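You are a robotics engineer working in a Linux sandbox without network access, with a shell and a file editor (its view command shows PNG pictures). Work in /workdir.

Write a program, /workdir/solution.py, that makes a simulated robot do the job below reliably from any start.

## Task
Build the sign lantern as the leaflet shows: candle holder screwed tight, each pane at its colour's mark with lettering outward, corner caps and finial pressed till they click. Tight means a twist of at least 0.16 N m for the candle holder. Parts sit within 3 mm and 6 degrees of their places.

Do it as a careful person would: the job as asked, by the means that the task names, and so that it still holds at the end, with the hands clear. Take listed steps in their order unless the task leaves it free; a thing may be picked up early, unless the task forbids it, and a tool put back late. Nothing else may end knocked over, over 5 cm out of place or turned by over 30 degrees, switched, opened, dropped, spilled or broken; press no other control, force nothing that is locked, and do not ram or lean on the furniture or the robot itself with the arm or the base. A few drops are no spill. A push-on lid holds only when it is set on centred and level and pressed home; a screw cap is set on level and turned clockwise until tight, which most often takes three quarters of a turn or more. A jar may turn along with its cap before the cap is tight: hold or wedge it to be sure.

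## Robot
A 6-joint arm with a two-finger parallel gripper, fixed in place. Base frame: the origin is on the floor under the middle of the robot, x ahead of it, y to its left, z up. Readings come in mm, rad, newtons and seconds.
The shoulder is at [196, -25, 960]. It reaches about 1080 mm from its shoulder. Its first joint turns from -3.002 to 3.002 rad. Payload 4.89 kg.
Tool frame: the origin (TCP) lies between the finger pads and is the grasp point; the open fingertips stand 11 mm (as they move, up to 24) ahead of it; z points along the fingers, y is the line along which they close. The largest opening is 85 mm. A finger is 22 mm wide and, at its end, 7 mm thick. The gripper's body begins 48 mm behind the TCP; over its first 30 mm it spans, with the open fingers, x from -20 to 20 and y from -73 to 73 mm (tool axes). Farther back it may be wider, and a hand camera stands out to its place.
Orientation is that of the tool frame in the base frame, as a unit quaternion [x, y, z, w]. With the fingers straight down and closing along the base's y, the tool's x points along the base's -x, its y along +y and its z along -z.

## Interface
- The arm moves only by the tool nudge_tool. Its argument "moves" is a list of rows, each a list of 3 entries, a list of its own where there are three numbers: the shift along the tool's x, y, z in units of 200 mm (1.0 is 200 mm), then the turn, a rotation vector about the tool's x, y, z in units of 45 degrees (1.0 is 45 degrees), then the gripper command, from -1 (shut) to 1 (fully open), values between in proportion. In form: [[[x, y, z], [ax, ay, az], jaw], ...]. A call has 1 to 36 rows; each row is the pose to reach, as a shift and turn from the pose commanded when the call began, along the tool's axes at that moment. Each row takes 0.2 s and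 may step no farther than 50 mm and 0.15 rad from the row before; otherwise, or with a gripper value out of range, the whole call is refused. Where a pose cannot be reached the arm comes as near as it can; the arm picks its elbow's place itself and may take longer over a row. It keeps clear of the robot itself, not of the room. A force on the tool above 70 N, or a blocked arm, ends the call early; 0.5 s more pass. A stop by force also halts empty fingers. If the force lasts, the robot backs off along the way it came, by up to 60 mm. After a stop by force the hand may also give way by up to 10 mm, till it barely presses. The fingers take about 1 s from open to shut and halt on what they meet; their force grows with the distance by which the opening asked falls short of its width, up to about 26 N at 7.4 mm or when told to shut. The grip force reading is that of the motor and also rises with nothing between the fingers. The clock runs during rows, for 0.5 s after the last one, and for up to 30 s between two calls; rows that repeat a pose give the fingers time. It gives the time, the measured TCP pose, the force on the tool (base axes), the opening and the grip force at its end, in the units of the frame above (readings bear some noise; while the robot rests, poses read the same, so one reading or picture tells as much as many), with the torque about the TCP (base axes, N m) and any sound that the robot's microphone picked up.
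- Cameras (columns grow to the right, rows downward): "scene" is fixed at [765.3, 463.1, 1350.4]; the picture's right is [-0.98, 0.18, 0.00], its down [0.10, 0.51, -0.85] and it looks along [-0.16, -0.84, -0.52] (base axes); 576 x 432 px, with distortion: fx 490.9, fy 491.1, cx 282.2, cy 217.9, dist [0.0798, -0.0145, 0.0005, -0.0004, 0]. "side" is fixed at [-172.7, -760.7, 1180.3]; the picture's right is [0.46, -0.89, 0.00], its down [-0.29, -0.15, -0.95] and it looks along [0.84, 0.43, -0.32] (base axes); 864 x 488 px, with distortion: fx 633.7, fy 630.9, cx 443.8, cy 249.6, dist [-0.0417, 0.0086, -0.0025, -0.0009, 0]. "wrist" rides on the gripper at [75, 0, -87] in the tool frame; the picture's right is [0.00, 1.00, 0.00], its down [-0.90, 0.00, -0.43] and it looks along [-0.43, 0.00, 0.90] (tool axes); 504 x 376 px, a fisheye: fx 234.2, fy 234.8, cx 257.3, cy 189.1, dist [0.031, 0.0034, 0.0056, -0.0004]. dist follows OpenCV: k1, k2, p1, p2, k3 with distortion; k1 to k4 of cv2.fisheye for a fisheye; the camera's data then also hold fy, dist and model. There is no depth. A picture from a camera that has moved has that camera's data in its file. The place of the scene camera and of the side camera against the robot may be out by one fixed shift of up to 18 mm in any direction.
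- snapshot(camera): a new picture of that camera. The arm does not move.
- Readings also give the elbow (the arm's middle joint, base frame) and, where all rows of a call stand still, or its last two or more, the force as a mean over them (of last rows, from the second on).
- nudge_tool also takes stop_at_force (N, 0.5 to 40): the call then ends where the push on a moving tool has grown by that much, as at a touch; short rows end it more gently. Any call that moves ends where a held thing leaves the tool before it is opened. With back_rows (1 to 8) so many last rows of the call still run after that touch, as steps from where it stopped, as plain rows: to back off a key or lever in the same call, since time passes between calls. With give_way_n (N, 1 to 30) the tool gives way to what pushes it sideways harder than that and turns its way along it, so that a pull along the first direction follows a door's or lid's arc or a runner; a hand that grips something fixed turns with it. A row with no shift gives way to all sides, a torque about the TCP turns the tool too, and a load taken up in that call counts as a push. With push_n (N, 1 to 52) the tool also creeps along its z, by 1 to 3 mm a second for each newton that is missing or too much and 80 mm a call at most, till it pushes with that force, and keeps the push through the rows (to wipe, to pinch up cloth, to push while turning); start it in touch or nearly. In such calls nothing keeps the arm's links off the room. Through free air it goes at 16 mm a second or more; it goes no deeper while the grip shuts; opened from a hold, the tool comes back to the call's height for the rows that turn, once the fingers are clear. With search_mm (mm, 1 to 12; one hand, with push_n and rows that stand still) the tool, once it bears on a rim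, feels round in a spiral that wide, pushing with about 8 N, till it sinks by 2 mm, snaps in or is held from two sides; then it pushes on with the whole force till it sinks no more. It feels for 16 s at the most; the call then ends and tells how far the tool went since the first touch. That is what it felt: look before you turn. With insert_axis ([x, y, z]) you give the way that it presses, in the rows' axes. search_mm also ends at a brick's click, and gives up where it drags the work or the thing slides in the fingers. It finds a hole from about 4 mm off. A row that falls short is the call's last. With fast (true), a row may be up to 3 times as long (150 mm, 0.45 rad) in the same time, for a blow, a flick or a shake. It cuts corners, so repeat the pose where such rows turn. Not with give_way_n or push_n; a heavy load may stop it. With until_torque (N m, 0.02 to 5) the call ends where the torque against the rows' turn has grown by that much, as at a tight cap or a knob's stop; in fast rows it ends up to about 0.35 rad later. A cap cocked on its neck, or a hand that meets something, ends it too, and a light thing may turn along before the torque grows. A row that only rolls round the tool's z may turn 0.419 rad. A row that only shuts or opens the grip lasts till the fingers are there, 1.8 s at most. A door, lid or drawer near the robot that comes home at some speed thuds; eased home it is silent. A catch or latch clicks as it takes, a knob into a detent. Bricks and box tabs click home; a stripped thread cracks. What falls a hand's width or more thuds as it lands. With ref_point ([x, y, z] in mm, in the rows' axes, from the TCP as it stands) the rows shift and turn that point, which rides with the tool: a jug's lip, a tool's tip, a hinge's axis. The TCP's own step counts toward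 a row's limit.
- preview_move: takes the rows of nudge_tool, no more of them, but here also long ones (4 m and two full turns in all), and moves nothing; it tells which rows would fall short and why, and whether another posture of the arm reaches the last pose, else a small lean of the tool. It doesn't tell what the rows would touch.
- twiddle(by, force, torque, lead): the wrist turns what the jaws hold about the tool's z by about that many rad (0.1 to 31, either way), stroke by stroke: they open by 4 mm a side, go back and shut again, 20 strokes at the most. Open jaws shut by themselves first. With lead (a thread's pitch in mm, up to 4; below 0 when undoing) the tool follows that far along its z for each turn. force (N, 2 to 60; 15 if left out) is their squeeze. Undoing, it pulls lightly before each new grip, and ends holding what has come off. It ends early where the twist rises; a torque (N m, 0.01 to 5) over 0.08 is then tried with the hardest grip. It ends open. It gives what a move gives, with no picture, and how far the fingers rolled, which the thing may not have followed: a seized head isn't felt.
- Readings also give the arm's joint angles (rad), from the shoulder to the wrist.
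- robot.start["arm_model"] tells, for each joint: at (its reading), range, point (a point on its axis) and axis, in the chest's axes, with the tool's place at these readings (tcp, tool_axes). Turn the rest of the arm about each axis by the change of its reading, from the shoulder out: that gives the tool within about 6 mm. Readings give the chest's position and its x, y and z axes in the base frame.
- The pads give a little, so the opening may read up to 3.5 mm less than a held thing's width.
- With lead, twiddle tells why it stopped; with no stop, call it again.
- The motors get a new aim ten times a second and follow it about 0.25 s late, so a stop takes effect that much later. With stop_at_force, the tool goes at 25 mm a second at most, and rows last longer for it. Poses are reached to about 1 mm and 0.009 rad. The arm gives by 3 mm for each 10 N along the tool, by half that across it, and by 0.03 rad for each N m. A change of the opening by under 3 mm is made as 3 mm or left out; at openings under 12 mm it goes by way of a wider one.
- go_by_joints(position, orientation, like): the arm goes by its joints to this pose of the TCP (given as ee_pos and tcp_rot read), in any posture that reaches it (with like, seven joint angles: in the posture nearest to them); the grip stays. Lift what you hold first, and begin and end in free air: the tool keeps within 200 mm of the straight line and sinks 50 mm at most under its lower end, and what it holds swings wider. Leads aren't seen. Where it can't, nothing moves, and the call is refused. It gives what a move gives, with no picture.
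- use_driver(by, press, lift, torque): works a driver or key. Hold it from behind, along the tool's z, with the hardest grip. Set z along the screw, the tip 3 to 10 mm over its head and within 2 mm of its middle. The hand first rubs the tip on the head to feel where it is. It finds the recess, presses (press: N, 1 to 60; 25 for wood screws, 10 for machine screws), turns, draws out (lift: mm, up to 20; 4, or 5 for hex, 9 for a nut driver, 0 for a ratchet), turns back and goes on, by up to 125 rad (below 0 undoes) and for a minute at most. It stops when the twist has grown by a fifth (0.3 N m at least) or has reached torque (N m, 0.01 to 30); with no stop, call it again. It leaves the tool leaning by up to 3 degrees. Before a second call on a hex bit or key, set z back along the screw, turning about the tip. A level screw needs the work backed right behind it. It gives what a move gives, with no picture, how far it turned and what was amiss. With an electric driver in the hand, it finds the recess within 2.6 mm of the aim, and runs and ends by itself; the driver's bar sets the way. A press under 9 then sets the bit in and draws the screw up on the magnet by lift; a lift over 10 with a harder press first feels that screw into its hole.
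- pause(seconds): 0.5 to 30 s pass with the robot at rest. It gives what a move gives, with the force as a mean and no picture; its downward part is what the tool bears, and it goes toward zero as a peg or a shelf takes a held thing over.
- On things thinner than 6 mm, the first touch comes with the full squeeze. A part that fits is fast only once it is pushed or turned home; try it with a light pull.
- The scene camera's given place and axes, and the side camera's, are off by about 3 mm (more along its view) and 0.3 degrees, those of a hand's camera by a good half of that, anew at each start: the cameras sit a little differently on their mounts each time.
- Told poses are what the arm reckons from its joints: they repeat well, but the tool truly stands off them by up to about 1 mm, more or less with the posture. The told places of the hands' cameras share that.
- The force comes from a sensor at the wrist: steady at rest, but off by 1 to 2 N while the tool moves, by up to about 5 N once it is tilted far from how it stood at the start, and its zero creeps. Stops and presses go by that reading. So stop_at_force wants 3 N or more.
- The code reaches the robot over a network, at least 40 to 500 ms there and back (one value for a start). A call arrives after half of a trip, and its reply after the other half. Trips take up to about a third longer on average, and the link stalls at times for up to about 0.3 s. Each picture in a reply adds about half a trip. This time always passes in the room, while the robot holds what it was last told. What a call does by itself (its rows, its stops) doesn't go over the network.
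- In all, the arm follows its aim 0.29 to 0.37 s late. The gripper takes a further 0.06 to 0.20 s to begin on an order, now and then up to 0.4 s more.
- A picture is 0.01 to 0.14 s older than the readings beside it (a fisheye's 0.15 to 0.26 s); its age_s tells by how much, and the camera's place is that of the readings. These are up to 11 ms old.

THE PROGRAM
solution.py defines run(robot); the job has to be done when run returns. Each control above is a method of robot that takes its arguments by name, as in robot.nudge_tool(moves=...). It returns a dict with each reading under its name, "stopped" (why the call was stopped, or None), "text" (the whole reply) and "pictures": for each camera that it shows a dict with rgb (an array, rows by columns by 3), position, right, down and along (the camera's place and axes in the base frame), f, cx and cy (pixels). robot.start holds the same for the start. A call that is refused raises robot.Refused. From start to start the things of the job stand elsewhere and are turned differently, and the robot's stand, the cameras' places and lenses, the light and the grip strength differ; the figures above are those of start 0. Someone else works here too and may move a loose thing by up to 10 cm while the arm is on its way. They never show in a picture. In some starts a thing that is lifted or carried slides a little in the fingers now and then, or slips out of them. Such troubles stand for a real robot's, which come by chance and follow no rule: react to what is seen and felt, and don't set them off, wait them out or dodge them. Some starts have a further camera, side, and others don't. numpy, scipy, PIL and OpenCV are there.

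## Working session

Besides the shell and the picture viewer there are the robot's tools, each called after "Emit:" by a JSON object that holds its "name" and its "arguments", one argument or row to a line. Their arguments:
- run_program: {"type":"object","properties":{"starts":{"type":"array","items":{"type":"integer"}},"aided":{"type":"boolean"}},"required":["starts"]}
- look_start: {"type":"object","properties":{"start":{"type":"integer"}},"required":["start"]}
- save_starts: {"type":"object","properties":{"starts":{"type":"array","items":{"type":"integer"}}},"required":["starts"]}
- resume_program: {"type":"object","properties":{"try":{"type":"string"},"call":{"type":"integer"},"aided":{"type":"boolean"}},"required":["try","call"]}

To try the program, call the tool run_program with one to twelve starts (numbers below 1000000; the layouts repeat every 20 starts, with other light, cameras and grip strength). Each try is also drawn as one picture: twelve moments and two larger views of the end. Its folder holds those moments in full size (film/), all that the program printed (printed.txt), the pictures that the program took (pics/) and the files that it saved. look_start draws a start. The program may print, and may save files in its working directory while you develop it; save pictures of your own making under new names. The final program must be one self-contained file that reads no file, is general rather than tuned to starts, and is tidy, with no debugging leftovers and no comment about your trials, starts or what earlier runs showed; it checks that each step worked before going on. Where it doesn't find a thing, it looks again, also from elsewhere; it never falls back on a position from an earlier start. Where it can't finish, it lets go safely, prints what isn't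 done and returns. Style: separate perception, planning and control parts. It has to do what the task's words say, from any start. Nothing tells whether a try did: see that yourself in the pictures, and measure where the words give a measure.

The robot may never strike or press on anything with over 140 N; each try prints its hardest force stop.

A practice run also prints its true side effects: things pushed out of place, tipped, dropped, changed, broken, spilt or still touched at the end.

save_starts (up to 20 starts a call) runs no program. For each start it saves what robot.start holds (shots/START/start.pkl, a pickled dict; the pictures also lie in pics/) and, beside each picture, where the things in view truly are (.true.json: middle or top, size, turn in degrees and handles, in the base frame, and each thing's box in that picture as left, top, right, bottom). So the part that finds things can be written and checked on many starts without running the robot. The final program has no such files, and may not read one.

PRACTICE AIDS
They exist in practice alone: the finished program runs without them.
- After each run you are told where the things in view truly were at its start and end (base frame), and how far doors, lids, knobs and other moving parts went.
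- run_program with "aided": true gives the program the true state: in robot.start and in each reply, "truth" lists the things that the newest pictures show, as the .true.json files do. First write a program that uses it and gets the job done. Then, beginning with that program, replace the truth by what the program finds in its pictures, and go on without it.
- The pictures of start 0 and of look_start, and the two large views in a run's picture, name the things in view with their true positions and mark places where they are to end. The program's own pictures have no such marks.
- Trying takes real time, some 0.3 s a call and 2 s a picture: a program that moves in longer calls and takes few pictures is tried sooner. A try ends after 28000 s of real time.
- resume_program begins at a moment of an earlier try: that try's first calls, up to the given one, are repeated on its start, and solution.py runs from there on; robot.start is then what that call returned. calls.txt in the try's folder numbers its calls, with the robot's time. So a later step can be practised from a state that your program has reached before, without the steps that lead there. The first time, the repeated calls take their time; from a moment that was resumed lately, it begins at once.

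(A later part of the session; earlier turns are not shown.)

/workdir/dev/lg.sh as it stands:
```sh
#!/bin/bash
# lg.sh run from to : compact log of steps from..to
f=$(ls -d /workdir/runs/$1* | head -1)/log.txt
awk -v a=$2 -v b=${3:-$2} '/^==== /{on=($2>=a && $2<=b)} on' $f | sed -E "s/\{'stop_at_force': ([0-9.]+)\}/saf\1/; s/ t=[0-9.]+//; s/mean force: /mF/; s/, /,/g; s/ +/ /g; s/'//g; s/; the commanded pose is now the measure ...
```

Emit:
{"name": "run_program", "arguments": {
  "starts": [50,36,37,38,39,40,41,44,45,46,43,52]
}}

```text
start 50: the program ran to its end; ended at 1034 s after 511 calls; force stops 0; side effects: none; picture: runs/017_start50/film.png
truly, at the start (base frame, mm): sign lantern base middle [720.0, -347.0, 751.0], turned -57.0 degrees; sign candle middle [557.0, -423.0, 759.0], turned -135.0 degrees; glass chimney middle [661.0, -527.0, 770.0], turned -135.0 degrees; lantern post middle [1033.0, -165.0, 807.0], turned -136.0 degrees; lantern post middle [988.0, -208.0, 807.0], turned -136.0 degrees; lantern post middle [943.0, -251.0, 807.0], turned -136.0 degrees; lantern post middle [898.0, -294.0, 807.0], turned -136.0 degrees; green lantern pane middle [512.0, -580.0, 788.0], turned -135.0 degrees; orange lantern pane middle [573.0, -640.0, 788.0], turned -135.0 degrees; blue lantern pane middle [481.0, -549.0, 788.0], turned -135.0 degrees; yellow lantern pane middle [542.0, -610.0, 788.0], turned -135.0 degrees; lantern top frame middle [887.0, -81.0, 747.0], turned -136.0 degrees; lantern roof middle [424.0, -491.0, 765.0], turned -135.0 degrees; candle holder middle [605.0, -470.0, 747.0], turned -135.0 degrees; corner cap middle [753.0, -129.0, 743.0], turned -136.0 degrees; corner cap middle [789.0, -167.0, 743.0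], turned -136.0 degrees
truly, at the end (base frame, mm): sign lantern base middle [720.0, -347.0, 751.0], turned -57.0 degrees; sign candle middle [719.0, -347.0, 800.0], turned -117.0 degrees; glass chimney middle [719.0, -347.0, 811.0], turned -116.0 degrees; lantern post middle [703.0, -423.0, 816.0], turned -148.0 degrees; lantern post middle [643.0, -330.0, 816.0], turned -147.0 degrees; lantern post middle [796.0, -363.0, 816.0], turned 124.0 degrees; lantern post middle [736.0, -271.0, 816.0], turned -148.0 degrees; green lantern pane middle [673.0, -377.0, 812.0], turned -57.0 degrees; orange lantern pane middle [749.0, -394.0, 812.0], turned 33.0 degrees; blue lantern pane middle [766.0, -317.0, 812.0], turned 123.0 degrees; yellow lantern pane middle [689.0, -300.0, 812.0], turned -147.0 degrees; lantern top frame middle [719.0, -347.0, 873.0], turned 123.0 degrees; lantern roof middle [719.0, -346.0, 902.0], turned -147.0 degrees; candle holder middle [720.0, -347.0, 774.0], turned 19.0 degrees; corner cap middle [796.0, -363.0, 888.0], turned -148.0 degrees; corner cap middle [643.0, -330.0, 888.0], turned -147.0 degrees
The lantern is built.

start 36: the program ran to its end; ended at 918 s after 475 calls; force stops 0; side effects: none; picture: runs/017_start36/film.png
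truly, at the start (base frame, mm): sign lantern base middle [571.0, -326.0, 751.0], turned 139.0 degrees; sign candle middle [381.0, -387.0, 759.0], turned -135.0 degrees; glass chimney middle [485.0, -491.0, 770.0], turned -135.0 degrees; lantern post middle [849.0, -130.0, 807.0], turned -135.0 degrees; lantern post middle [805.0, -174.0, 807.0], turned -135.0 degrees; lantern post middle [761.0, -217.0, 807.0], turned -135.0 degrees; lantern post middle [717.0, -261.0, 807.0], turned -135.0 degrees; green lantern pane middle [335.0, -544.0, 788.0], turned -135.0 degrees; orange lantern pane middle [396.0, -605.0, 788.0], turned -135.0 degrees; blue lantern pane middle [305.0, -514.0, 788.0], turned -135.0 degrees; yellow lantern pane middle [366.0, -574.0, 788.0], turned -135.0 degrees; lantern top frame middle [700.0, -49.0, 747.0], turned -135.0 degrees; lantern roof middle [247.0, -456.0, 765.0], turned -135.0 degrees; candle holder middle [428.0, -435.0, 747.0], turned -135.0 degrees; corner cap middle [568.0, -101.0, 743.0], turned -135.0 degrees; corner cap middle [605.0, -138.0, 743.0], turned -135.0 degrees
truly, at the end (base frame, mm): sign lantern base middle [571.0, -326.0, 751.0], turned 139.0 degrees; sign candle middle [571.0, -326.0, 800.0], turned -116.0 degrees; glass chimney middle [571.0, -326.0, 811.0], turned -116.0 degrees; lantern post middle [649.0, -320.0, 816.0], turned 138.0 degrees; lantern post middle [566.0, -248.0, 816.0], turned -131.0 degrees; lantern post middle [576.0, -404.0, 816.0], turned 139.0 degrees; lantern post middle [493.0, -331.0, 816.0], turned -131.0 degrees; green lantern pane middle [608.0, -284.0, 812.0], turned 139.0 degrees; orange lantern pane middle [530.0, -290.0, 812.0], turned -131.0 degrees; blue lantern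 pane middle [535.0, -368.0, 812.0], turned -41.0 degrees; yellow lantern pane middle [612.0, -362.0, 812.0], turned 49.0 degrees; lantern top frame middle [571.0, -326.0, 873.0], turned 139.0 degrees; lantern roof middle [571.0, -326.0, 902.0], turned -131.0 degrees; candle holder middle [571.0, -326.0, 774.0], turned 18.0 degrees; corner cap middle [576.0, -404.0, 888.0], turned -161.0 degrees; corner cap middle [493.0, -331.0, 888.0], turned -160.0 degrees
The lantern is built.

start 37: the program ran to its end; ended at 1141 s after 517 calls; force stops 0; side effects: none; picture: runs/017_start37/film.png
truly, at the start (base frame, mm): sign lantern base middle [527.0, -296.0, 751.0], turned -130.0 degrees; sign candle middle [349.0, -392.0, 759.0], turned -128.0 degrees; glass chimney middle [465.0, -483.0, 770.0], turned -128.0 degrees; lantern post middle [854.0, -129.0, 807.0], turned -138.0 degrees; lantern post middle [807.0, -171.0, 807.0], turned -138.0 degrees; lantern post middle [761.0, -212.0, 807.0], turned -138.0 degrees; lantern post middle [715.0, -253.0, 807.0], turned -138.0 degrees; green lantern pane middle [323.0, -553.0, 788.0], turned -128.0 degrees; orange lantern pane middle [391.0, -606.0, 788.0], turned -128.0 degrees; blue lantern pane middle [289.0, -527.0, 788.0], turned -128.0 degrees; yellow lantern pane middle [357.0, -580.0, 788.0], turned -128.0 degrees; lantern top frame middle [710.0, -41.0, 747.0], turned -138.0 degrees; lantern roof middle [225.0, -477.0, 765.0], turned -128.0 degrees; candle holder middle [402.0, -433.0, 747.0], turned -128.0 degrees; corner cap middle [575.0, -85.0, 743.0], turned -138.0 degrees; corner cap middle [609.0, -124.0, 743.0], turned -138.0 degrees
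truly, at the end (base frame, mm): sign lantern base middle [527.0, -296.0, 751.0], turned -131.0 degrees; sign candle middle [527.0, -296.0, 800.0], turned -93.0 degrees; glass chimney middle [528.0, -296.0, 811.0], turned -108.0 degrees; lantern post middle [522.0, -218.0, 816.0], turned 139.0 degrees; lantern post middle [450.0, -302.0, 816.0], turned -132.0 degrees; lantern post middle [605.0, -290.0, 816.0], turned 141.0 degrees; lantern post middle [533.0, -374.0, 816.0], turned -130.0 degrees; green lantern pane middle [486.0, -260.0, 812.0], turned -131.0 degrees; orange lantern pane middle [491.0, -338.0, 812.0], turned -41.0 degrees; blue lantern pane middle [570.0, -332.0, 812.0], turned 49.0 degrees; yellow lantern pane middle [563.0, -254.0, 812.0], turned 140.0 degrees; lantern top frame middle [527.0, -295.0, 873.0], turned 139.0 degrees; lantern roof middle [527.0, -295.0, 902.0], turned -131.0 degrees; candle holder middle [527.0, -296.0, 774.0], turned 20.0 degrees; corner cap middle [605.0, -290.0, 888.0], turned -146.0 degrees; corner cap middle [533.0, -374.0, 888.0], turned -164.0 degrees
The lantern is built.

start 38: the program ran to its end; ended at 941 s after 484 calls; force stops 0; side effects: none; picture: runs/017_start38/film.png
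truly, at the start (base frame, mm): sign lantern base middle [624.0, -330.0, 751.0], turned -143.0 degrees; sign candle middle [448.0, -405.0, 759.0], turned -137.0 degrees; glass chimney middle [548.0, -513.0, 770.0], turned -137.0 degrees; lantern post middle [920.0, -138.0, 807.0], turned -138.0 degrees; lantern post middle [874.0, -179.0, 807.0], turned -138.0 degrees; lantern post middle [828.0, -221.0, 807.0], turned -138.0 degrees; lantern post middle [782.0, -263.0, 807.0], turned -138.0 degrees; green lantern pane middle [396.0, -560.0, 788.0], turned -137.0 degrees; orange lantern pane middle [455.0, -623.0, 788.0], turned -137.0 degrees; blue lantern pane middle [367.0, -529.0, 788.0], turned -137.0 degrees; yellow lantern pane middle [426.0, -591.0, 788.0], turned -137.0 degrees; lantern top frame middle [776.0, -50.0, 747.0], turned -138.0 degrees; lantern roof middle [344.0, -438.0, 765.0], turned 51.0 degrees; candle holder middle [493.0, -454.0, 747.0], turned -137.0 degrees; corner cap middle [641.0, -95.0, 743.0], turned -138.0 degrees; corner cap middle [676.0, -133.0, 743.0], turned -138.0 degrees
truly, at the end (base frame, mm): sign lantern base middle [624.0, -330.0, 751.0], turned -143.0 degrees; sign candle middle [624.0, -330.0, 800.0], turned -129.0 degrees; glass chimney middle [624.0, -331.0, 811.0], turned -129.0 degrees; lantern post middle [701.0, -340.0, 816.0], turned 127.0 degrees; lantern post middle [547.0, -320.0, 816.0], turned -142.0 degrees; lantern post middle [614.0, -408.0, 816.0], turned 127.0 degrees; lantern post middle [634.0, -253.0, 816.0], turned -144.0 degrees; green lantern pane middle [590.0, -286.0, 812.0], turned -143.0 degrees; orange lantern pane middle [580.0, -363.0, 812.0], turned -53.0 degrees; blue lantern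 pane middle [658.0, -374.0, 812.0], turned 38.0 degrees; yellow lantern pane middle [668.0, -296.0, 812.0], turned 128.0 degrees; lantern top frame middle [624.0, -330.0, 873.0], turned 128.0 degrees; lantern roof middle [624.0, -329.0, 902.0], turned 38.0 degrees; candle holder middle [624.0, -330.0, 774.0], turned 11.0 degrees; corner cap middle [614.0, -408.0, 888.0], turned -159.0 degrees; corner cap middle [547.0, -320.0, 888.0], turned -160.0 degrees
The lantern is built.

start 39: the program ran to its end; ended at 1024 s after 502 calls; force stops 0; side effects: none; picture: runs/017_start39/film.png
truly, at the start (base frame, mm): sign lantern base middle [559.0, -415.0, 751.0], turned -134.0 degrees; sign candle middle [416.0, -493.0, 759.0], turned -135.0 degrees; glass chimney middle [520.0, -597.0, 770.0], turned -135.0 degrees; lantern post middle [880.0, -257.0, 807.0], turned -138.0 degrees; lantern post middle [834.0, -299.0, 807.0], turned -138.0 degrees; lantern post middle [788.0, -340.0, 807.0], turned -138.0 degrees; lantern post middle [742.0, -382.0, 807.0], turned -138.0 degrees; green lantern pane middle [371.0, -650.0, 788.0], turned -135.0 degrees; orange lantern pane middle [431.0, -711.0, 788.0], turned -135.0 degrees; blue lantern pane middle [340.0, -620.0, 788.0], turned -135.0 degrees; yellow lantern pane middle [401.0, -681.0, 788.0], turned -135.0 degrees; lantern top frame middle [736.0, -169.0, 747.0], turned -138.0 degrees; lantern roof middle [282.0, -562.0, 765.0], turned -135.0 degrees; candle holder middle [463.0, -541.0, 747.0], turned -135.0 degrees; corner cap middle [601.0, -214.0, 743.0], turned -138.0 degrees; corner cap middle [636.0, -252.0, 743.0], turned -138.0 degrees
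truly, at the end (base frame, mm): sign lantern base middle [559.0, -415.0, 751.0], turned -134.0 degrees; sign candle middle [558.0, -415.0, 800.0], turned -120.0 degrees; glass chimney middle [558.0, -416.0, 811.0], turned -142.0 degrees; lantern post middle [481.0, -416.0, 816.0], turned -134.0 degrees; lantern post middle [636.0, -415.0, 816.0], turned 136.0 degrees; lantern post middle [558.0, -337.0, 816.0], turned -134.0 degrees; lantern post middle [559.0, -494.0, 816.0], turned 136.0 degrees; green lantern pane middle [520.0, -376.0, 812.0], turned -135.0 degrees; orange lantern pane middle [520.0, -455.0, 812.0], turned -45.0 degrees; blue lantern pane middle [598.0, -454.0, 812.0], turned 46.0 degrees; yellow lantern pane middle [597.0, -376.0, 812.0], turned 136.0 degrees; lantern top frame middle [559.0, -415.0, 873.0], turned 135.0 degrees; lantern roof middle [559.0, -416.0, 902.0], turned -135.0 degrees; candle holder middle [559.0, -415.0, 774.0], turned 15.0 degrees; corner cap middle [636.0, -415.0, 888.0], turned -150.0 degrees; corner cap middle [481.0, -416.0, 888.0], turned -153.0 degrees
The lantern is built.

start 40: the program ran to its end; ended at 1054 s after 539 calls; force stops 0; side effects: none; picture: runs/017_start40/film.png
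truly, at the start (base frame, mm): sign lantern base middle [658.0, -365.0, 751.0], turned -130.0 degrees; sign candle middle [522.0, -458.0, 759.0], turned -135.0 degrees; glass chimney middle [626.0, -562.0, 770.0], turned -135.0 degrees; lantern post middle [991.0, -216.0, 807.0], turned -138.0 degrees; lantern post middle [944.0, -258.0, 807.0], turned -138.0 degrees; lantern post middle [898.0, -299.0, 807.0], turned -138.0 degrees; lantern post middle [851.0, -340.0, 807.0], turned -138.0 degrees; green lantern pane middle [477.0, -615.0, 788.0], turned -135.0 degrees; orange lantern pane middle [537.0, -676.0, 788.0], turned -135.0 degrees; blue lantern pane middle [446.0, -584.0, 788.0], turned -135.0 degrees; yellow lantern pane middle [507.0, -645.0, 788.0], turned -135.0 degrees; lantern top frame middle [847.0, -127.0, 747.0], turned -138.0 degrees; lantern roof middle [424.0, -514.0, 765.0], turned -125.0 degrees; candle holder middle [569.0, -505.0, 747.0], turned -135.0 degrees; corner cap middle [712.0, -170.0, 743.0], turned -138.0 degrees; corner cap middle [747.0, -209.0, 743.0], turned -138.0 degrees
truly, at the end (base frame, mm): sign lantern base middle [658.0, -365.0, 751.0], turned -130.0 degrees; sign candle middle [658.0, -365.0, 800.0], turned -115.0 degrees; glass chimney middle [658.0, -366.0, 811.0], turned -115.0 degrees; lantern post middle [735.0, -359.0, 816.0], turned -129.0 degrees; lantern post middle [580.0, -371.0, 816.0], turned -130.0 degrees; lantern post middle [664.0, -443.0, 816.0], turned 140.0 degrees; lantern post middle [651.0, -287.0, 816.0], turned -130.0 degrees; green lantern pane middle [616.0, -329.0, 812.0], turned -130.0 degrees; orange lantern pane middle [622.0, -407.0, 812.0], turned -41.0 degrees; blue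 lantern pane middle [700.0, -402.0, 812.0], turned 50.0 degrees; yellow lantern pane middle [693.0, -323.0, 812.0], turned 140.0 degrees; lantern top frame middle [657.0, -365.0, 873.0], turned 140.0 degrees; lantern roof middle [658.0, -364.0, 902.0], turned -130.0 degrees; candle holder middle [658.0, -365.0, 774.0], turned 8.0 degrees; corner cap middle [735.0, -359.0, 889.0], turned -132.0 degrees; corner cap middle [580.0, -371.0, 888.0], turned -164.0 degrees
The lantern is built.

start 41: the program ran to its end; ended at 1081 s after 515 calls; force stops 0; side effects: none; picture: runs/017_start41/film.png
truly, at the start (base frame, mm): sign lantern base middle [542.0, -452.0, 751.0], turned -138.0 degrees; sign candle middle [383.0, -544.0, 759.0], turned -134.0 degrees; glass chimney middle [490.0, -646.0, 770.0], turned -134.0 degrees; lantern post middle [850.0, -269.0, 807.0], turned -137.0 degrees; lantern post middle [805.0, -311.0, 807.0], turned -137.0 degrees; lantern post middle [759.0, -353.0, 807.0], turned -137.0 degrees; lantern post middle [714.0, -395.0, 807.0], turned -137.0 degrees; green lantern pane middle [341.0, -702.0, 788.0], turned -134.0 degrees; orange lantern pane middle [403.0, -761.0, 788.0], turned -134.0 degrees; blue lantern pane middle [310.0, -672.0, 788.0], turned -134.0 degrees; yellow lantern pane middle [372.0, -732.0, 788.0], turned -134.0 degrees; lantern top frame middle [705.0, -183.0, 747.0], turned -137.0 degrees; lantern roof middle [251.0, -616.0, 765.0], turned -134.0 degrees; candle holder middle [432.0, -590.0, 747.0], turned -134.0 degrees; corner cap middle [571.0, -229.0, 743.0], turned -137.0 degrees; corner cap middle [606.0, -267.0, 743.0], turned -137.0 degrees
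truly, at the end (base frame, mm): sign lantern base middle [542.0, -452.0, 751.0], turned -138.0 degrees; sign candle middle [542.0, -452.0, 800.0], turned -123.0 degrees; glass chimney middle [542.0, -452.0, 811.0], turned -122.0 degrees; lantern post middle [620.0, -457.0, 816.0], turned 132.0 degrees; lantern post middle [464.0, -447.0, 816.0], turned -139.0 degrees; lantern post middle [537.0, -530.0, 816.0], turned 132.0 degrees; lantern post middle [547.0, -374.0, 816.0], turned -138.0 degrees; green lantern pane middle [506.0, -410.0, 812.0], turned -139.0 degrees; orange lantern pane middle [501.0, -489.0, 812.0], turned -49.0 degrees; blue lantern pane middle [578.0, -494.0, 812.0], turned 41.0 degrees; yellow lantern pane middle [584.0, -416.0, 812.0], turned 131.0 degrees; lantern top frame middle [542.0, -452.0, 873.0], turned 131.0 degrees; lantern roof middle [542.0, -452.0, 902.0], turned -139.0 degrees; candle holder middle [542.0, -452.0, 774.0], turned 12.0 degrees; corner cap middle [537.0, -530.0, 888.0], turned -157.0 degrees; corner cap middle [620.0, -457.0, 888.0], turned -142.0 degrees
The lantern is built.

start 44: the program ran to its end; ended at 1033 s after 481 calls; force stops 0; side effects: none; picture: runs/017_start44/film.png
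truly, at the start (base frame, mm): sign lantern base middle [459.0, -368.0, 751.0], turned 125.0 degrees; sign candle middle [300.0, -474.0, 759.0], turned -133.0 degrees; glass chimney middle [408.0, -574.0, 770.0], turned -133.0 degrees; lantern post middle [774.0, -203.0, 807.0], turned -136.0 degrees; lantern post middle [729.0, -245.0, 807.0], turned -136.0 degrees; lantern post middle [684.0, -288.0, 807.0], turned -136.0 degrees; lantern post middle [639.0, -331.0, 807.0], turned -136.0 degrees; green lantern pane middle [261.0, -632.0, 788.0], turned -133.0 degrees; orange lantern pane middle [324.0, -691.0, 788.0], turned -133.0 degrees; blue lantern pane middle [229.0, -603.0, 788.0], turned -133.0 degrees; yellow lantern pane middle [293.0, -662.0, 788.0], turned -133.0 degrees; lantern top frame middle [627.0, -119.0, 747.0], turned -136.0 degrees; lantern roof middle [205.0, -510.0, 765.0], turned 38.0 degrees; candle holder middle [349.0, -519.0, 747.0], turned -133.0 degrees; corner cap middle [494.0, -168.0, 743.0], turned -136.0 degrees; corner cap middle [530.0, -205.0, 743.0], turned -136.0 degrees
truly, at the end (base frame, mm): sign lantern base middle [459.0, -368.0, 751.0], turned 125.0 degrees; sign candle middle [459.0, -368.0, 800.0], turned -116.0 degrees; glass chimney middle [459.0, -368.0, 811.0], turned -113.0 degrees; lantern post middle [382.0, -354.0, 816.0], turned -146.0 degrees; lantern post middle [536.0, -382.0, 816.0], turned 125.0 degrees; lantern post middle [472.0, -291.0, 816.0], turned -146.0 degrees; lantern post middle [445.0, -445.0, 816.0], turned 125.0 degrees; green lantern pane middle [504.0, -337.0, 812.0], turned 125.0 degrees; orange lantern pane middle [428.0, -323.0, 812.0], turned -145.0 degrees; blue lantern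 pane middle [413.0, -400.0, 812.0], turned -55.0 degrees; yellow lantern pane middle [490.0, -414.0, 812.0], turned 35.0 degrees; lantern top frame middle [459.0, -368.0, 873.0], turned 125.0 degrees; lantern roof middle [204.0, -509.0, 765.0], turned 38.0 degrees; candle holder middle [459.0, -368.0, 774.0], turned 20.0 degrees; corner cap middle [445.0, -444.0, 888.0], turned -176.0 degrees; corner cap middle [472.0, -291.0, 888.0], turned -147.0 degrees
Stopped at corner cap 4: the corner cap could not be taken. Not done: corner cap 4, roof, finial.

start 45: the program ran to its end; ended at 1123 s after 513 calls; force stops 0; side effects: none; picture: runs/017_start45/film.png
truly, at the start (base frame, mm): sign lantern base middle [569.0, -271.0, 751.0], turned -132.0 degrees; sign candle middle [409.0, -358.0, 759.0], turned -135.0 degrees; glass chimney middle [512.0, -463.0, 770.0], turned -135.0 degrees; lantern post middle [887.0, -88.0, 807.0], turned -131.0 degrees; lantern post middle [847.0, -135.0, 807.0], turned -131.0 degrees; lantern post middle [806.0, -182.0, 807.0], turned -131.0 degrees; lantern post middle [766.0, -229.0, 807.0], turned -131.0 degrees; green lantern pane middle [363.0, -515.0, 788.0], turned -135.0 degrees; orange lantern pane middle [423.0, -576.0, 788.0], turned -135.0 degrees; blue lantern pane middle [332.0, -484.0, 788.0], turned -135.0 degrees; yellow lantern pane middle [393.0, -545.0, 788.0], turned -135.0 degrees; lantern top frame middle [734.0, -18.0, 747.0], turned -131.0 degrees; lantern roof middle [275.0, -426.0, 765.0], turned -135.0 degrees; candle holder middle [456.0, -406.0, 747.0], turned -135.0 degrees; corner cap middle [605.0, -79.0, 743.0], turned -131.0 degrees; corner cap middle [645.0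, -113.0, 743.0], turned -131.0 degrees
truly, at the end (base frame, mm): sign lantern base middle [569.0, -271.0, 751.0], turned -132.0 degrees; sign candle middle [569.0, -271.0, 800.0], turned -116.0 degrees; glass chimney middle [570.0, -271.0, 811.0], turned -117.0 degrees; lantern post middle [647.0, -266.0, 816.0], turned 137.0 degrees; lantern post middle [491.0, -276.0, 816.0], turned -131.0 degrees; lantern post middle [564.0, -193.0, 816.0], turned 139.0 degrees; lantern post middle [574.0, -349.0, 816.0], turned 140.0 degrees; green lantern pane middle [528.0, -235.0, 812.0], turned -131.0 degrees; orange lantern pane middle [532.0, -313.0, 812.0], turned -42.0 degrees; blue lantern pane middle [610.0, -307.0, 812.0], turned 49.0 degrees; yellow lantern pane middle [606.0, -230.0, 812.0], turned 139.0 degrees; lantern top frame middle [569.0, -271.0, 873.0], turned 139.0 degrees; lantern roof middle [570.0, -271.0, 902.0], turned -131.0 degrees; candle holder middle [569.0, -271.0, 774.0], turned 11.0 degrees; corner cap middle [647.0, -266.0, 888.0], turned -151.0 degrees; corner cap middle [491.0, -276.0, 888.0], turned -141.0 degrees
The lantern is built.

start 46: the program ran to its end; ended at 950 s after 492 calls; force stops 0; side effects: none; picture: runs/017_start46/film.png
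truly, at the start (base frame, mm): sign lantern base middle [591.0, -232.0, 751.0], turned -135.0 degrees; sign candle middle [433.0, -324.0, 759.0], turned -131.0 degrees; glass chimney middle [544.0, -420.0, 770.0], turned -131.0 degrees; lantern post middle [914.0, -82.0, 807.0], turned -142.0 degrees; lantern post middle [865.0, -119.0, 807.0], turned -142.0 degrees; lantern post middle [816.0, -157.0, 807.0], turned -142.0 degrees; lantern post middle [767.0, -195.0, 807.0], turned -142.0 degrees; green lantern pane middle [400.0, -484.0, 788.0], turned -131.0 degrees; orange lantern pane middle [465.0, -540.0, 788.0], turned -131.0 degrees; blue lantern pane middle [367.0, -456.0, 788.0], turned -131.0 degrees; yellow lantern pane middle [432.0, -512.0, 788.0], turned -131.0 degrees; lantern top frame middle [777.0, 18.0, 747.0], turned -142.0 degrees; lantern roof middle [325.0, -385.0, 765.0], turned -106.0 degrees; candle holder middle [484.0, -368.0, 747.0], turned -131.0 degrees; corner cap middle [639.0, -16.0, 743.0], turned -142.0 degrees; corner cap middle [671.0, -58.0, 743.0], turned -142.0 degrees
truly, at the end (base frame, mm): sign lantern base middle [591.0, -232.0, 751.0], turned -135.0 degrees; sign candle middle [591.0, -232.0, 800.0], turned -114.0 degrees; glass chimney middle [592.0, -232.0, 811.0], turned -114.0 degrees; lantern post middle [591.0, -154.0, 816.0], turned 135.0 degrees; lantern post middle [513.0, -232.0, 816.0], turned -135.0 degrees; lantern post middle [592.0, -309.0, 816.0], turned 135.0 degrees; lantern post middle [669.0, -231.0, 816.0], turned 134.0 degrees; green lantern pane middle [552.0, -192.0, 812.0], turned -135.0 degrees; orange lantern pane middle [553.0, -270.0, 812.0], turned -45.0 degrees; blue lantern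 pane middle [630.0, -270.0, 812.0], turned 46.0 degrees; yellow lantern pane middle [630.0, -192.0, 812.0], turned 136.0 degrees; lantern top frame middle [591.0, -231.0, 873.0], turned 135.0 degrees; lantern roof middle [591.0, -231.0, 902.0], turned -135.0 degrees; candle holder middle [591.0, -232.0, 774.0], turned 26.0 degrees; corner cap middle [592.0, -309.0, 888.0], turned -172.0 degrees; corner cap middle [513.0, -232.0, 888.0], turned -171.0 degrees
The lantern is built.

start 43: the program ran to its end; ended at 1217 s after 548 calls; force stops 0; side effects: none; picture: runs/017_start43/film.png
truly, at the start (base frame, mm): sign lantern base middle [607.0, -313.0, 751.0], turned -132.0 degrees; sign candle middle [451.0, -387.0, 759.0], turned -135.0 degrees; glass chimney middle [555.0, -491.0, 770.0], turned -135.0 degrees; lantern post middle [919.0, -130.0, 807.0], turned -135.0 degrees; lantern post middle [875.0, -174.0, 807.0], turned -135.0 degrees; lantern post middle [832.0, -217.0, 807.0], turned -135.0 degrees; lantern post middle [788.0, -261.0, 807.0], turned -135.0 degrees; green lantern pane middle [406.0, -544.0, 788.0], turned -135.0 degrees; orange lantern pane middle [467.0, -605.0, 788.0], turned -135.0 degrees; blue lantern pane middle [375.0, -514.0, 788.0], turned -135.0 degrees; yellow lantern pane middle [436.0, -574.0, 788.0], turned -135.0 degrees; lantern top frame middle [771.0, -49.0, 747.0], turned -135.0 degrees; lantern roof middle [311.0, -484.0, 765.0], turned -151.0 degrees; candle holder middle [499.0, -435.0, 747.0], turned -135.0 degrees; corner cap middle [639.0, -101.0, 743.0], turned -135.0 degrees; corner cap middle [675.0, -138.0, 743.0], turned -135.0 degrees
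truly, at the end (base frame, mm): sign lantern base middle [607.0, -313.0, 751.0], turned -132.0 degrees; sign candle middle [607.0, -313.0, 800.0], turned -117.0 degrees; glass chimney middle [606.0, -312.0, 811.0], turned -117.0 degrees; lantern post middle [603.0, -235.0, 816.0], turned 141.0 degrees; lantern post middle [529.0, -318.0, 816.0], turned -132.0 degrees; lantern post middle [685.0, -308.0, 816.0], turned 140.0 degrees; lantern post middle [611.0, -390.0, 816.0], turned -132.0 degrees; green lantern pane middle [566.0, -277.0, 812.0], turned -132.0 degrees; orange lantern pane middle [570.0, -354.0, 812.0], turned -42.0 degrees; blue lantern pane middle [648.0, -350.0, 812.0], turned 48.0 degrees; yellow lantern pane middle [643.0, -272.0, 812.0], turned 138.0 degrees; lantern top frame middle [607.0, -313.0, 873.0], turned 139.0 degrees; lantern roof middle [607.0, -313.0, 902.0], turned -132.0 degrees; candle holder middle [607.0, -313.0, 774.0], turned 11.0 degrees; corner cap middle [611.0, -390.0, 889.0], turned -148.0 degrees; corner cap middle [529.0, -318.0, 888.0], turned -134.0 degrees
The lantern is built.

start 52: the program ran to its end; ended at 1001 s after 508 calls; force stops 0; side effects: none; picture: runs/017_start52/film.png
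truly, at the start (base frame, mm): sign lantern base middle [602.0, -369.0, 751.0], turned -148.0 degrees; sign candle middle [413.0, -440.0, 759.0], turned -137.0 degrees; glass chimney middle [515.0, -547.0, 770.0], turned -137.0 degrees; lantern post middle [884.0, -165.0, 807.0], turned -135.0 degrees; lantern post middle [840.0, -209.0, 807.0], turned -135.0 degrees; lantern post middle [796.0, -253.0, 807.0], turned -135.0 degrees; lantern post middle [752.0, -297.0, 807.0], turned -135.0 degrees; green lantern pane middle [364.0, -595.0, 788.0], turned -137.0 degrees; orange lantern pane middle [423.0, -658.0, 788.0], turned -137.0 degrees; blue lantern pane middle [334.0, -564.0, 788.0], turned -137.0 degrees; yellow lantern pane middle [393.0, -626.0, 788.0], turned -137.0 degrees; lantern top frame middle [735.0, -85.0, 747.0], turned -135.0 degrees; lantern roof middle [333.0, -471.0, 765.0], turned -67.0 degrees; candle holder middle [460.0, -488.0, 747.0], turned -137.0 degrees; corner cap middle [603.0, -136.0, 743.0], turned -135.0 degrees; corner cap middle [640.0, -173.0, 743.0], turned -135.0 degrees
truly, at the end (base frame, mm): sign lantern base middle [602.0, -369.0, 751.0], turned -148.0 degrees; sign candle middle [601.0, -369.0, 800.0], turned -120.0 degrees; glass chimney middle [602.0, -369.0, 811.0], turned -120.0 degrees; lantern post middle [525.0, -351.0, 816.0], turned -148.0 degrees; lantern post middle [584.0, -445.0, 816.0], turned 122.0 degrees; lantern post middle [619.0, -293.0, 816.0], turned -148.0 degrees; lantern post middle [678.0, -387.0, 816.0], turned 122.0 degrees; green lantern pane middle [571.0, -322.0, 812.0], turned -148.0 degrees; orange lantern pane middle [554.0, -399.0, 812.0], turned -58.0 degrees; blue lantern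 pane middle [632.0, -416.0, 812.0], turned 32.0 degrees; yellow lantern pane middle [648.0, -339.0, 812.0], turned 122.0 degrees; lantern top frame middle [601.0, -369.0, 873.0], turned 122.0 degrees; lantern roof middle [601.0, -369.0, 902.0], turned -58.0 degrees; candle holder middle [602.0, -369.0, 774.0], turned 4.0 degrees; corner cap middle [678.0, -387.0, 888.0], turned -148.0 degrees; corner cap middle [525.0, -351.0, 888.0], turned -162.0 degrees
The lantern is built.
```

```bash
cd /workdir && ls && python dev/an.py 017 420
```

```text
dev
pics
runs
shots
solution.py
start0
tmp
## 017_start36
  1 candle holder : #44 press
  3 chimney : #114 try_to_take[26] CHIMNEY s0.46/142 d[-1.1,0.6,0.0]
  15 corner cap 3 : #407 confirm[106] CAP s0.44/36 d[-0.3,0.5,-0.2] ; #409 look_at[107] CAP s0.70/33 d[0.3,2.2,-0.7]
  16 corner cap 4 : #432 confirm[113] CAP s0.67/36 d[-0.7,2.3,-0.6]
## 017_start37
  8 yellow pane : #221 look_over[56] PANE s0.94/307 d[-0.6,-4.5,0.0]
  9 blue pane : #260 HELD[66] v1 g2.73 0.,0.,-28. sw-0.0,-0.0,0.0 ; #263 HELD[67] v2 g2.64 0.,0.,-28. sw-0.0,-0.0,0.0 ; #263 HELD[67] v1 g2.54 0.,0.,-27.5 sw-0.0,-0.0,0.0
  13 corner cap 1 : #357 HELD[92] v1 g0.58 -0.,0.,-3.2 sw0.0,0.0,-0.0 ; #360 HELD[93] v2 g0.55 -0.,0.,-3.2 sw0.0,0.0,-0.0 ; #360 HELD[93] v1 g0.51 -0.,0.,-3.2 sw0.0,0.0,-0.0
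## 017_start38
  9 blue pane : #256 HELD[67] v1 g0.19 0.,-0.,4.2 sw0.0,0.0,-0.0
## 017_start39
  1 candle holder : #44 press
  14 corner cap 2 : #381 try_to_take[96] CAP s0.05/54 d[2.8,-2.0,0.0] ; #388 NOTE found corner cap [ 725.1 -275.7  733.6] yaw 0.0 tilt 0.0 ; #411 confirm[105] CAP s0.89/54 d[-0.0,0.5,2.6]
## 017_start40
  2 candle : #130 press ; #131 GAP 2.3
  9 blue pane : #284 HELD[66] v1 g0.18 -0.,0.,-5. sw0.0,-0.0,-0.0 ; #287 HELD[67] v2 g0.23 -0.,0.,-5. sw0.0,-0.0,-0.0 ; #287 HELD[67] v1 g0.29 -0.,0.,-5. sw0.0,-0.0,-0.0 ; #295 GAP 5.0
## 017_start41
  1 candle holder : #44 press ; #46 SEARCH [0.0,0.0,-0.2]
## 017_start43
  1 candle holder : #44 press
  4 post 1 : #166 press ; #167 GAP 9.5
  9 blue pane : #286 peck ; #289 peck
  15 corner cap 3 : #462 confirm[106] CAP s0.36/36 d[-0.2,-0.2,-0.8]
## 017_start44
  2 candle : #113 GAP 2.1
  16 corner cap 4 : #428 try_to_take[108] CAP s0.03/54 d[-4.1,2.9,0.0] ; #435 NOTE found corner cap [ 649.6 -287.7  733.3] yaw 0.0 tilt 0.0 ; #446 NOTE found corner cap [ 649.5 -288.   733.3] yaw 0.0 tilt 0.0 ; #457 NOTE found corner cap [ 649.2 -287.9  733.3] yaw 0.0 tilt 0.0 ; #468 NOTE found corner cap [ 649.5 -287.9  733.3] yaw 0.0 tilt 0.0 ; #479 NOTE found corner cap [ 649.5 -287.8  733.3] yaw 0.0 tilt 0.0 ; #479     raise Trouble
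## 017_start45
  2 candle : #125 press
  13 corner cap 1 : #366 try_to_take[90] CAP s0.04/54 d[0.0,-0.6,0.0] ; #373 NOTE found corner cap [669.2 -43.5 733.4] yaw 0.0 tilt 0.0
  14 corner cap 2 : #414 line_up[104] POST_PIN s0.47/17 d[1.0,0.5,0.0]
## 017_start46
  1 candle holder : #45 press
## 017_start50
  8 yellow pane : #239 STOP the held thing left the tool; the commanded pose is now the measured one ; #246 NOTE found yellow pane [ 542.8 -611.4  732.9] yaw 44.8 tilt 1.6
  10 orange pane : #303 look_over[77] PANE s0.93/317 d[2.8,-4.8,0.0]
  11 green pane : #342 HELD[87] v1 g1.09 0.,0.,-6.7 sw0.0,0.0,0.0 ; #345 HELD[88] v2 g1.04 0.,0.,-6.7 sw0.0,0.0,0.0 ; #345 HELD[88] v1 g0.99 0.,0.,-6.7 sw0.0,0.0,0.0
## 017_start52
  10 orange pane : #307 HELD[74] v1 g0.16 -0.,-0.,-37.8 sw0.0,-0.0,-0.0
```

```bash
cd /workdir && W=200 dev/lg.sh 017_start44 16; wc -l dev/src/*.py
```

```text
==== 16 corner cap 4
#424 travel.move n=13 p=[563.9,-241.1,839.6] r=150.9/-0.1,0.1 F=[-0.4,-0.5,0.7] T=[0.05,-0.07,0.03] w=34.4/0.1 
#425 LOOK 107 take.take.look_over [ 564.1 -241.3 839.9]
 fit CAP [ 565.7 -243.3 733.3] yaw 150.0 tilt 0.0 sup 0.62/52 d=[1.07,-0.23,0.0] r=[0. 0. 0.]
#426 take.move n=9 p=[565.3,-243.8,814.3] r=150.9/-0.1,0.1 F=[-0.8,0.0,0.8] T=[-0.01,-0.11,0.01] w=34.4/0.0 
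#427 take.feel n=11 saf8.0 p=[565.5,-243.5,759.5] r=150.9/-0.1,0.1 F=[-0.1,0.2,-0.1] T=[-0.05,-0.02,0.02] w=34.4/0.0 
#428 LOOK 108 put_on.take.take [ 565.5 -243.7 759.7]
 fit CAP [ 561.5 -240.4 733.3] yaw 150.0 tilt 0.0 sup 0.03/54 d=[-4.14,2.89,0.0] r=[0. 0. 0.]
#429 take.move n=10 p=[565.3,-243.1,839.5] r=150.9/-0.1,0.1 F=[-0.4,0.5,-0.3] T=[-0.08,-0.06,-0.01] w=34.4/0.1 
#430 travel.move n=21 p=[557.0,-196.3,940.1] r=100.3/3.8,-21.6 F=[-0.2,-0.6,0.2] T=[0.06,-0.05,0.02] w=34.4/0.0 
#431 LOOK 109 search_for.scan.look_at [ 557.1 -196.2 940.1]
#432 travel.move n=19 p=[585.7,-252.5,944.7] r=155.6/2.8,-1.3 F=[-1.3,0.4,-0.2] T=[-0.07,-0.19,0.02] w=34.4/0.1 
#433 LOOK 110 search_for.scan.look_at [ 585.8 -252.4 945.1]
#434 travel.move n=20 p=[524.3,-268.1,940.6] r=210.5/18.8,10.9 F=[-0.7,1.3,0.1] T=[-0.19,-0.09,-0.06] w=34.4/0.0 
#435 LOOK 111 search_for.scan.look_at [ 524.1 -267.9 940.5]
NOTE found corner cap [ 649.6 -287.7 733.3] yaw 0.0 tilt 0.0
#436 travel.move n=23 p=[650.8,-285.9,839.5] r=151.0/0.1,-0.0 F=[0.4,0.3,-0.6] T=[-0.05,0.06,0.02] w=34.4/0.0 
#437 LOOK 112 take.take.look_over [ 650.6 -286.1 839.3]
 fit CAP [ 649.5 -287.7 733.3] yaw 150.0 tilt 0.0 sup 0.87/52 d=[-0.14,0.04,0.0] r=[0. 0. 0.]
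#438 take.move n=9 p=[648.9,-287.9,815.0] r=151.0/0.1,-0.0 F=[-0.3,-0.1,0.7] T=[0.0,-0.05,0.03] w=34.4/0.0 
#439 take.feel n=11 saf8.0 p=[648.8,-287.9,773.0] r=151.0/0.1,-0.1 F=[0.2,1.6,0.8] T=[-0.16,-0.05,0.03] w=34.4/0.0 stopped in row 11: force
#440 take.move n=10 p=[649.5,-287.7,839.5] r=151.0/0.1,-0.0 F=[-0.5,0.8,-0.8] T=[-0.12,-0.08,0.01] w=34.4/0.0 
#441 travel.move n=15 p=[615.7,-253.8,940.3] r=135.1/15.6,-15.2 F=[-0.4,-0.3,0.7] T=[0.05,-0.05,0.04] w=34.4/0.1 
#442 LOOK 113 search_for.scan.look_at [ 615.9 -253.8 940.5]
#443 travel.move n=18 p=[671.7,-283.9,944.4] r=190.0/3.1,0.6 F=[-0.6,-0.1,-0.2] T=[-0.02,-0.08,0.02] w=34.4/0.0 
#444 LOOK 114 search_for.scan.look_at [ 671.4 -284. 944.1]
#445 travel.move n=19 p=[629.6,-331.4,939.9] r=245.1/9.2,19.9 F=[-1.0,1.2,0.2] T=[-0.16,-0.13,-0.04] w=34.4/0.1 
#446 LOOK 115 search_for.scan.look_at [ 629.2 -331.5 940. ]
NOTE found corner cap [ 649.5 -288. 733.3] yaw 0.0 tilt 0.0
#447 travel.move n=27 p=[649.9,-288.1,839.3] r=151.3/0.0,0.1 F=[0.1,-0.2,0.2] T=[0.01,0.01,0.03] w=34.4/0.1 
#448 LOOK 116 take.take.look_over [ 649.9 -288. 839.8]
 fit CAP [ 650.1 -287.9 733.3] yaw 150.0 tilt 0.0 sup 0.96/52 d=[0.61,0.15,0.0] r=[0. 0. 0.]
#449 take.move n=9 p=[650.1,-288.4,814.2] r=151.3/0.0,0.1 F=[-0.3,0.1,0.1] T=[-0.02,-0.05,0.03] w=34.4/0.0 
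#450 take.feel n=11 saf8.0 p=[650.5,-287.8,772.8] r=151.2/-0.1,-0.2 F=[-0.3,-0.8,1.2] T=[0.0,0.03,0.01] w=34.9/0.3 stopped in row 11: force
#451 take.move n=10 p=[650.3,-287.6,839.5] r=151.3/0.0,0.1 F=[0.0,0.3,0.2] T=[-0.06,0.0,0.0] w=34.4/0.1 
#452 travel.move n=26 p=[670.2,-244.6,940.3] r=65.1/-9.0,-19.7 F=[0.1,-0.3,1.1] T=[0.08,-0.03,0.0] w=34.4/0.1 
#453 LOOK 117 search_for.scan.look_at [ 670.7 -244.7 940.4]
#454 travel.move n=19 p=[661.6,-307.6,944.5] r=120.4/1.6,-2.5 F=[0.2,-0.1,-0.8] T=[0.0,0.04,0.0] w=34.4/0.0 
#455 LOOK 118 search_for.scan.look_at [ 661.4 -307.4 945. ]
#456 travel.move n=19 p=[602.3,-284.0,940.4] r=175.2/21.7,-1.9 F=[-0.2,-0.4,0.4] T=[0.03,-0.02,0.03] w=34.4/0.0 
#457 LOOK 119 search_for.scan.look_at [ 602. -283.7 940.3]
NOTE found corner cap [ 649.2 -287.9 733.3] yaw 0.0 tilt 0.0
#458 travel.move n=17 p=[649.3,-288.2,839.4] r=151.2/-0.1,0.0 F=[0.1,0.0,-0.6] T=[-0.03,0.01,0.02] w=34.4/0.0 
#459 LOOK 120 take.take.look_over [ 649.1 -288.3 839.3]
 fit CAP [ 649.6 -288. 733.3] yaw 150.0 tilt 0.0 sup 0.94/52 d=[0.36,-0.06,0.0] r=[0. 0. 0.]
#460 take.move n=9 p=[649.3,-288.2,814.6] r=151.2/-0.1,0.0 F=[0.2,-0.3,0.5] T=[0.03,0.03,0.02] w=34.4/0.0 
#461 take.feel n=11 saf8.0 p=[649.3,-288.1,773.0] r=151.2/-0.1,-0.1 F=[-0.2,0.0,1.0] T=[0.02,-0.1,0.03] w=34.4/0.1 stopped in row 11: force
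#462 take.move n=10 p=[649.8,-287.4,839.2] r=151.2/-0.1,0.0 F=[-0.4,0.1,-0.4] T=[-0.02,-0.07,-0.01] w=34.4/0.1 
#463 travel.move n=20 p=[641.7,-241.0,940.1] r=100.2/3.7,-21.7 F=[-0.3,-0.4,0.8] T=[0.08,-0.07,0.02] w=34.4/0.0 
#464 LOOK 121 search_for.scan.look_at [ 641.9 -240.7 940.3]
#465 travel.move n=19 p=[670.3,-297.4,944.7] r=155.2/2.7,-1.2 F=[0.2,0.8,0.5] T=[-0.14,0.03,0.0] w=34.4/0.0 
#466 LOOK 122 search_for.scan.look_at [ 670.2 -297.4 944.8]
#467 travel.move n=19 p=[608.4,-312.0,940.6] r=210.1/18.8,10.7 F=[-0.7,0.2,0.3] T=[-0.05,-0.08,0.0] w=34.4/0.1 
#468 LOOK 123 search_for.scan.look_at [ 608.3 -311.9 940.3]
NOTE found corner cap [ 649.5 -287.9 733.3] yaw 0.0 tilt 0.0
#469 travel.move n=22 p=[650.1,-288.0,839.4] r=151.2/0.1,0.1 F=[-1.3,0.4,-0.1] T=[-0.06,-0.2,0.02] w=34.4/0.0 
#470 LOOK 124 take.take.look_over [ 649.7 -288.1 839.4]
 fit CAP [ 649.5 -288. 733.3] yaw 150.0 tilt 0.0 sup 0.94/52 d=[0.01,-0.12,0.0] r=[0. 0. 0.]
#471 take.move n=9 p=[650.0,-287.7,814.7] r=151.2/0.1,0.1 F=[-0.4,-0.2,0.4] T=[0.01,-0.07,0.02] w=34.4/0.0 
#472 take.feel n=11 saf8.0 p=[649.8,-287.7,773.3] r=151.2/0.1,-0.0 F=[0.0,0.7,1.7] T=[-0.06,-0.09,0.02] w=34.4/0.0 stopped in row 11: force
#473 take.move n=10 p=[649.5,-288.3,839.2] r=151.2/0.1,0.1 F=[-0.4,0.5,-0.5] T=[-0.07,-0.07,0.0] w=34.4/0.1 
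#474 travel.move n=15 p=[615.3,-254.6,940.1] r=135.4/15.6,-15.3 F=[-0.3,-0.2,1.2] T=[0.06,-0.01,0.02] w=34.4/0.0 
#475 LOOK 125 search_for.scan.look_at [ 615.4 -254.3 940.3]
#476 travel.move n=18 p=[671.1,-284.4,943.9] r=190.2/2.9,0.6 F=[-0.5,1.0,-0.5] T=[-0.17,-0.08,0.0] w=34.4/0.1 
#477 LOOK 126 search_for.scan.look_at [ 671. -284.5 944.1]
#478 travel.move n=19 p=[629.0,-331.6,940.1] r=245.0/9.0,19.7 F=[-1.2,1.2,0.1] T=[-0.16,-0.15,-0.06] w=34.4/0.0 
#479 LOOK 127 search_for.scan.look_at [ 628.7 -331.9 939.9]
NOTE found corner cap [ 649.5 -287.8 733.3] yaw 0.0 tilt 0.0
Traceback (most recent call last):
 File "solution.py",line 1674,in do
 try: _do(b,step)
 ~~~^^^^^^^^^
 File "solution.py",line 1473,in do
 return step()
 File "solution.py",line 1562,in fit_cap
 self.put_on("corner cap",Seat(Pose(120.7 * Z),10,anchor=self.kit.fitted("post")[number]),click=True)
 ~~~~~~~~~~~^^^^^^^^^^^^^^^^^^^^^^^^^^^^^^^^^^^^^^^^^^^^^^^^^^^^^^^^^^^^^^^^^^^^^^^^^^^^^^^^^^^^^^^^^^^^^
 File "solution.py",line 1528,in put_on
 fitter.take(part)
 ~~~~~~~~~~~^^^^^^
 File "solution.py",line 1642,in g
 r = f(self,*a,**k)
 File "solution.py",line 1286,in take
 raise Trouble(f"the {part.kind.name} could not be taken")
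<run_path>.Trouble: the corner cap could not be taken

#480 LOOK 128 run.run.do [ 628.7 -331.9 940. ]
#481 withdraw.move n=8 p=[629.4,-331.9,1089.2] r=245.0/9.0,19.7 F=[-1.5,1.6,0.0] T=[-0.21,-0.19,-0.11] w=34.4/0.1 
  207 dev/src/10_geometry.py
   99 dev/src/20_parts.py
  441 dev/src/30_perception.py
  248 dev/src/35_planning.py
  441 dev/src/40_control.py
  146 dev/src/50_job.py
 1582 total
```

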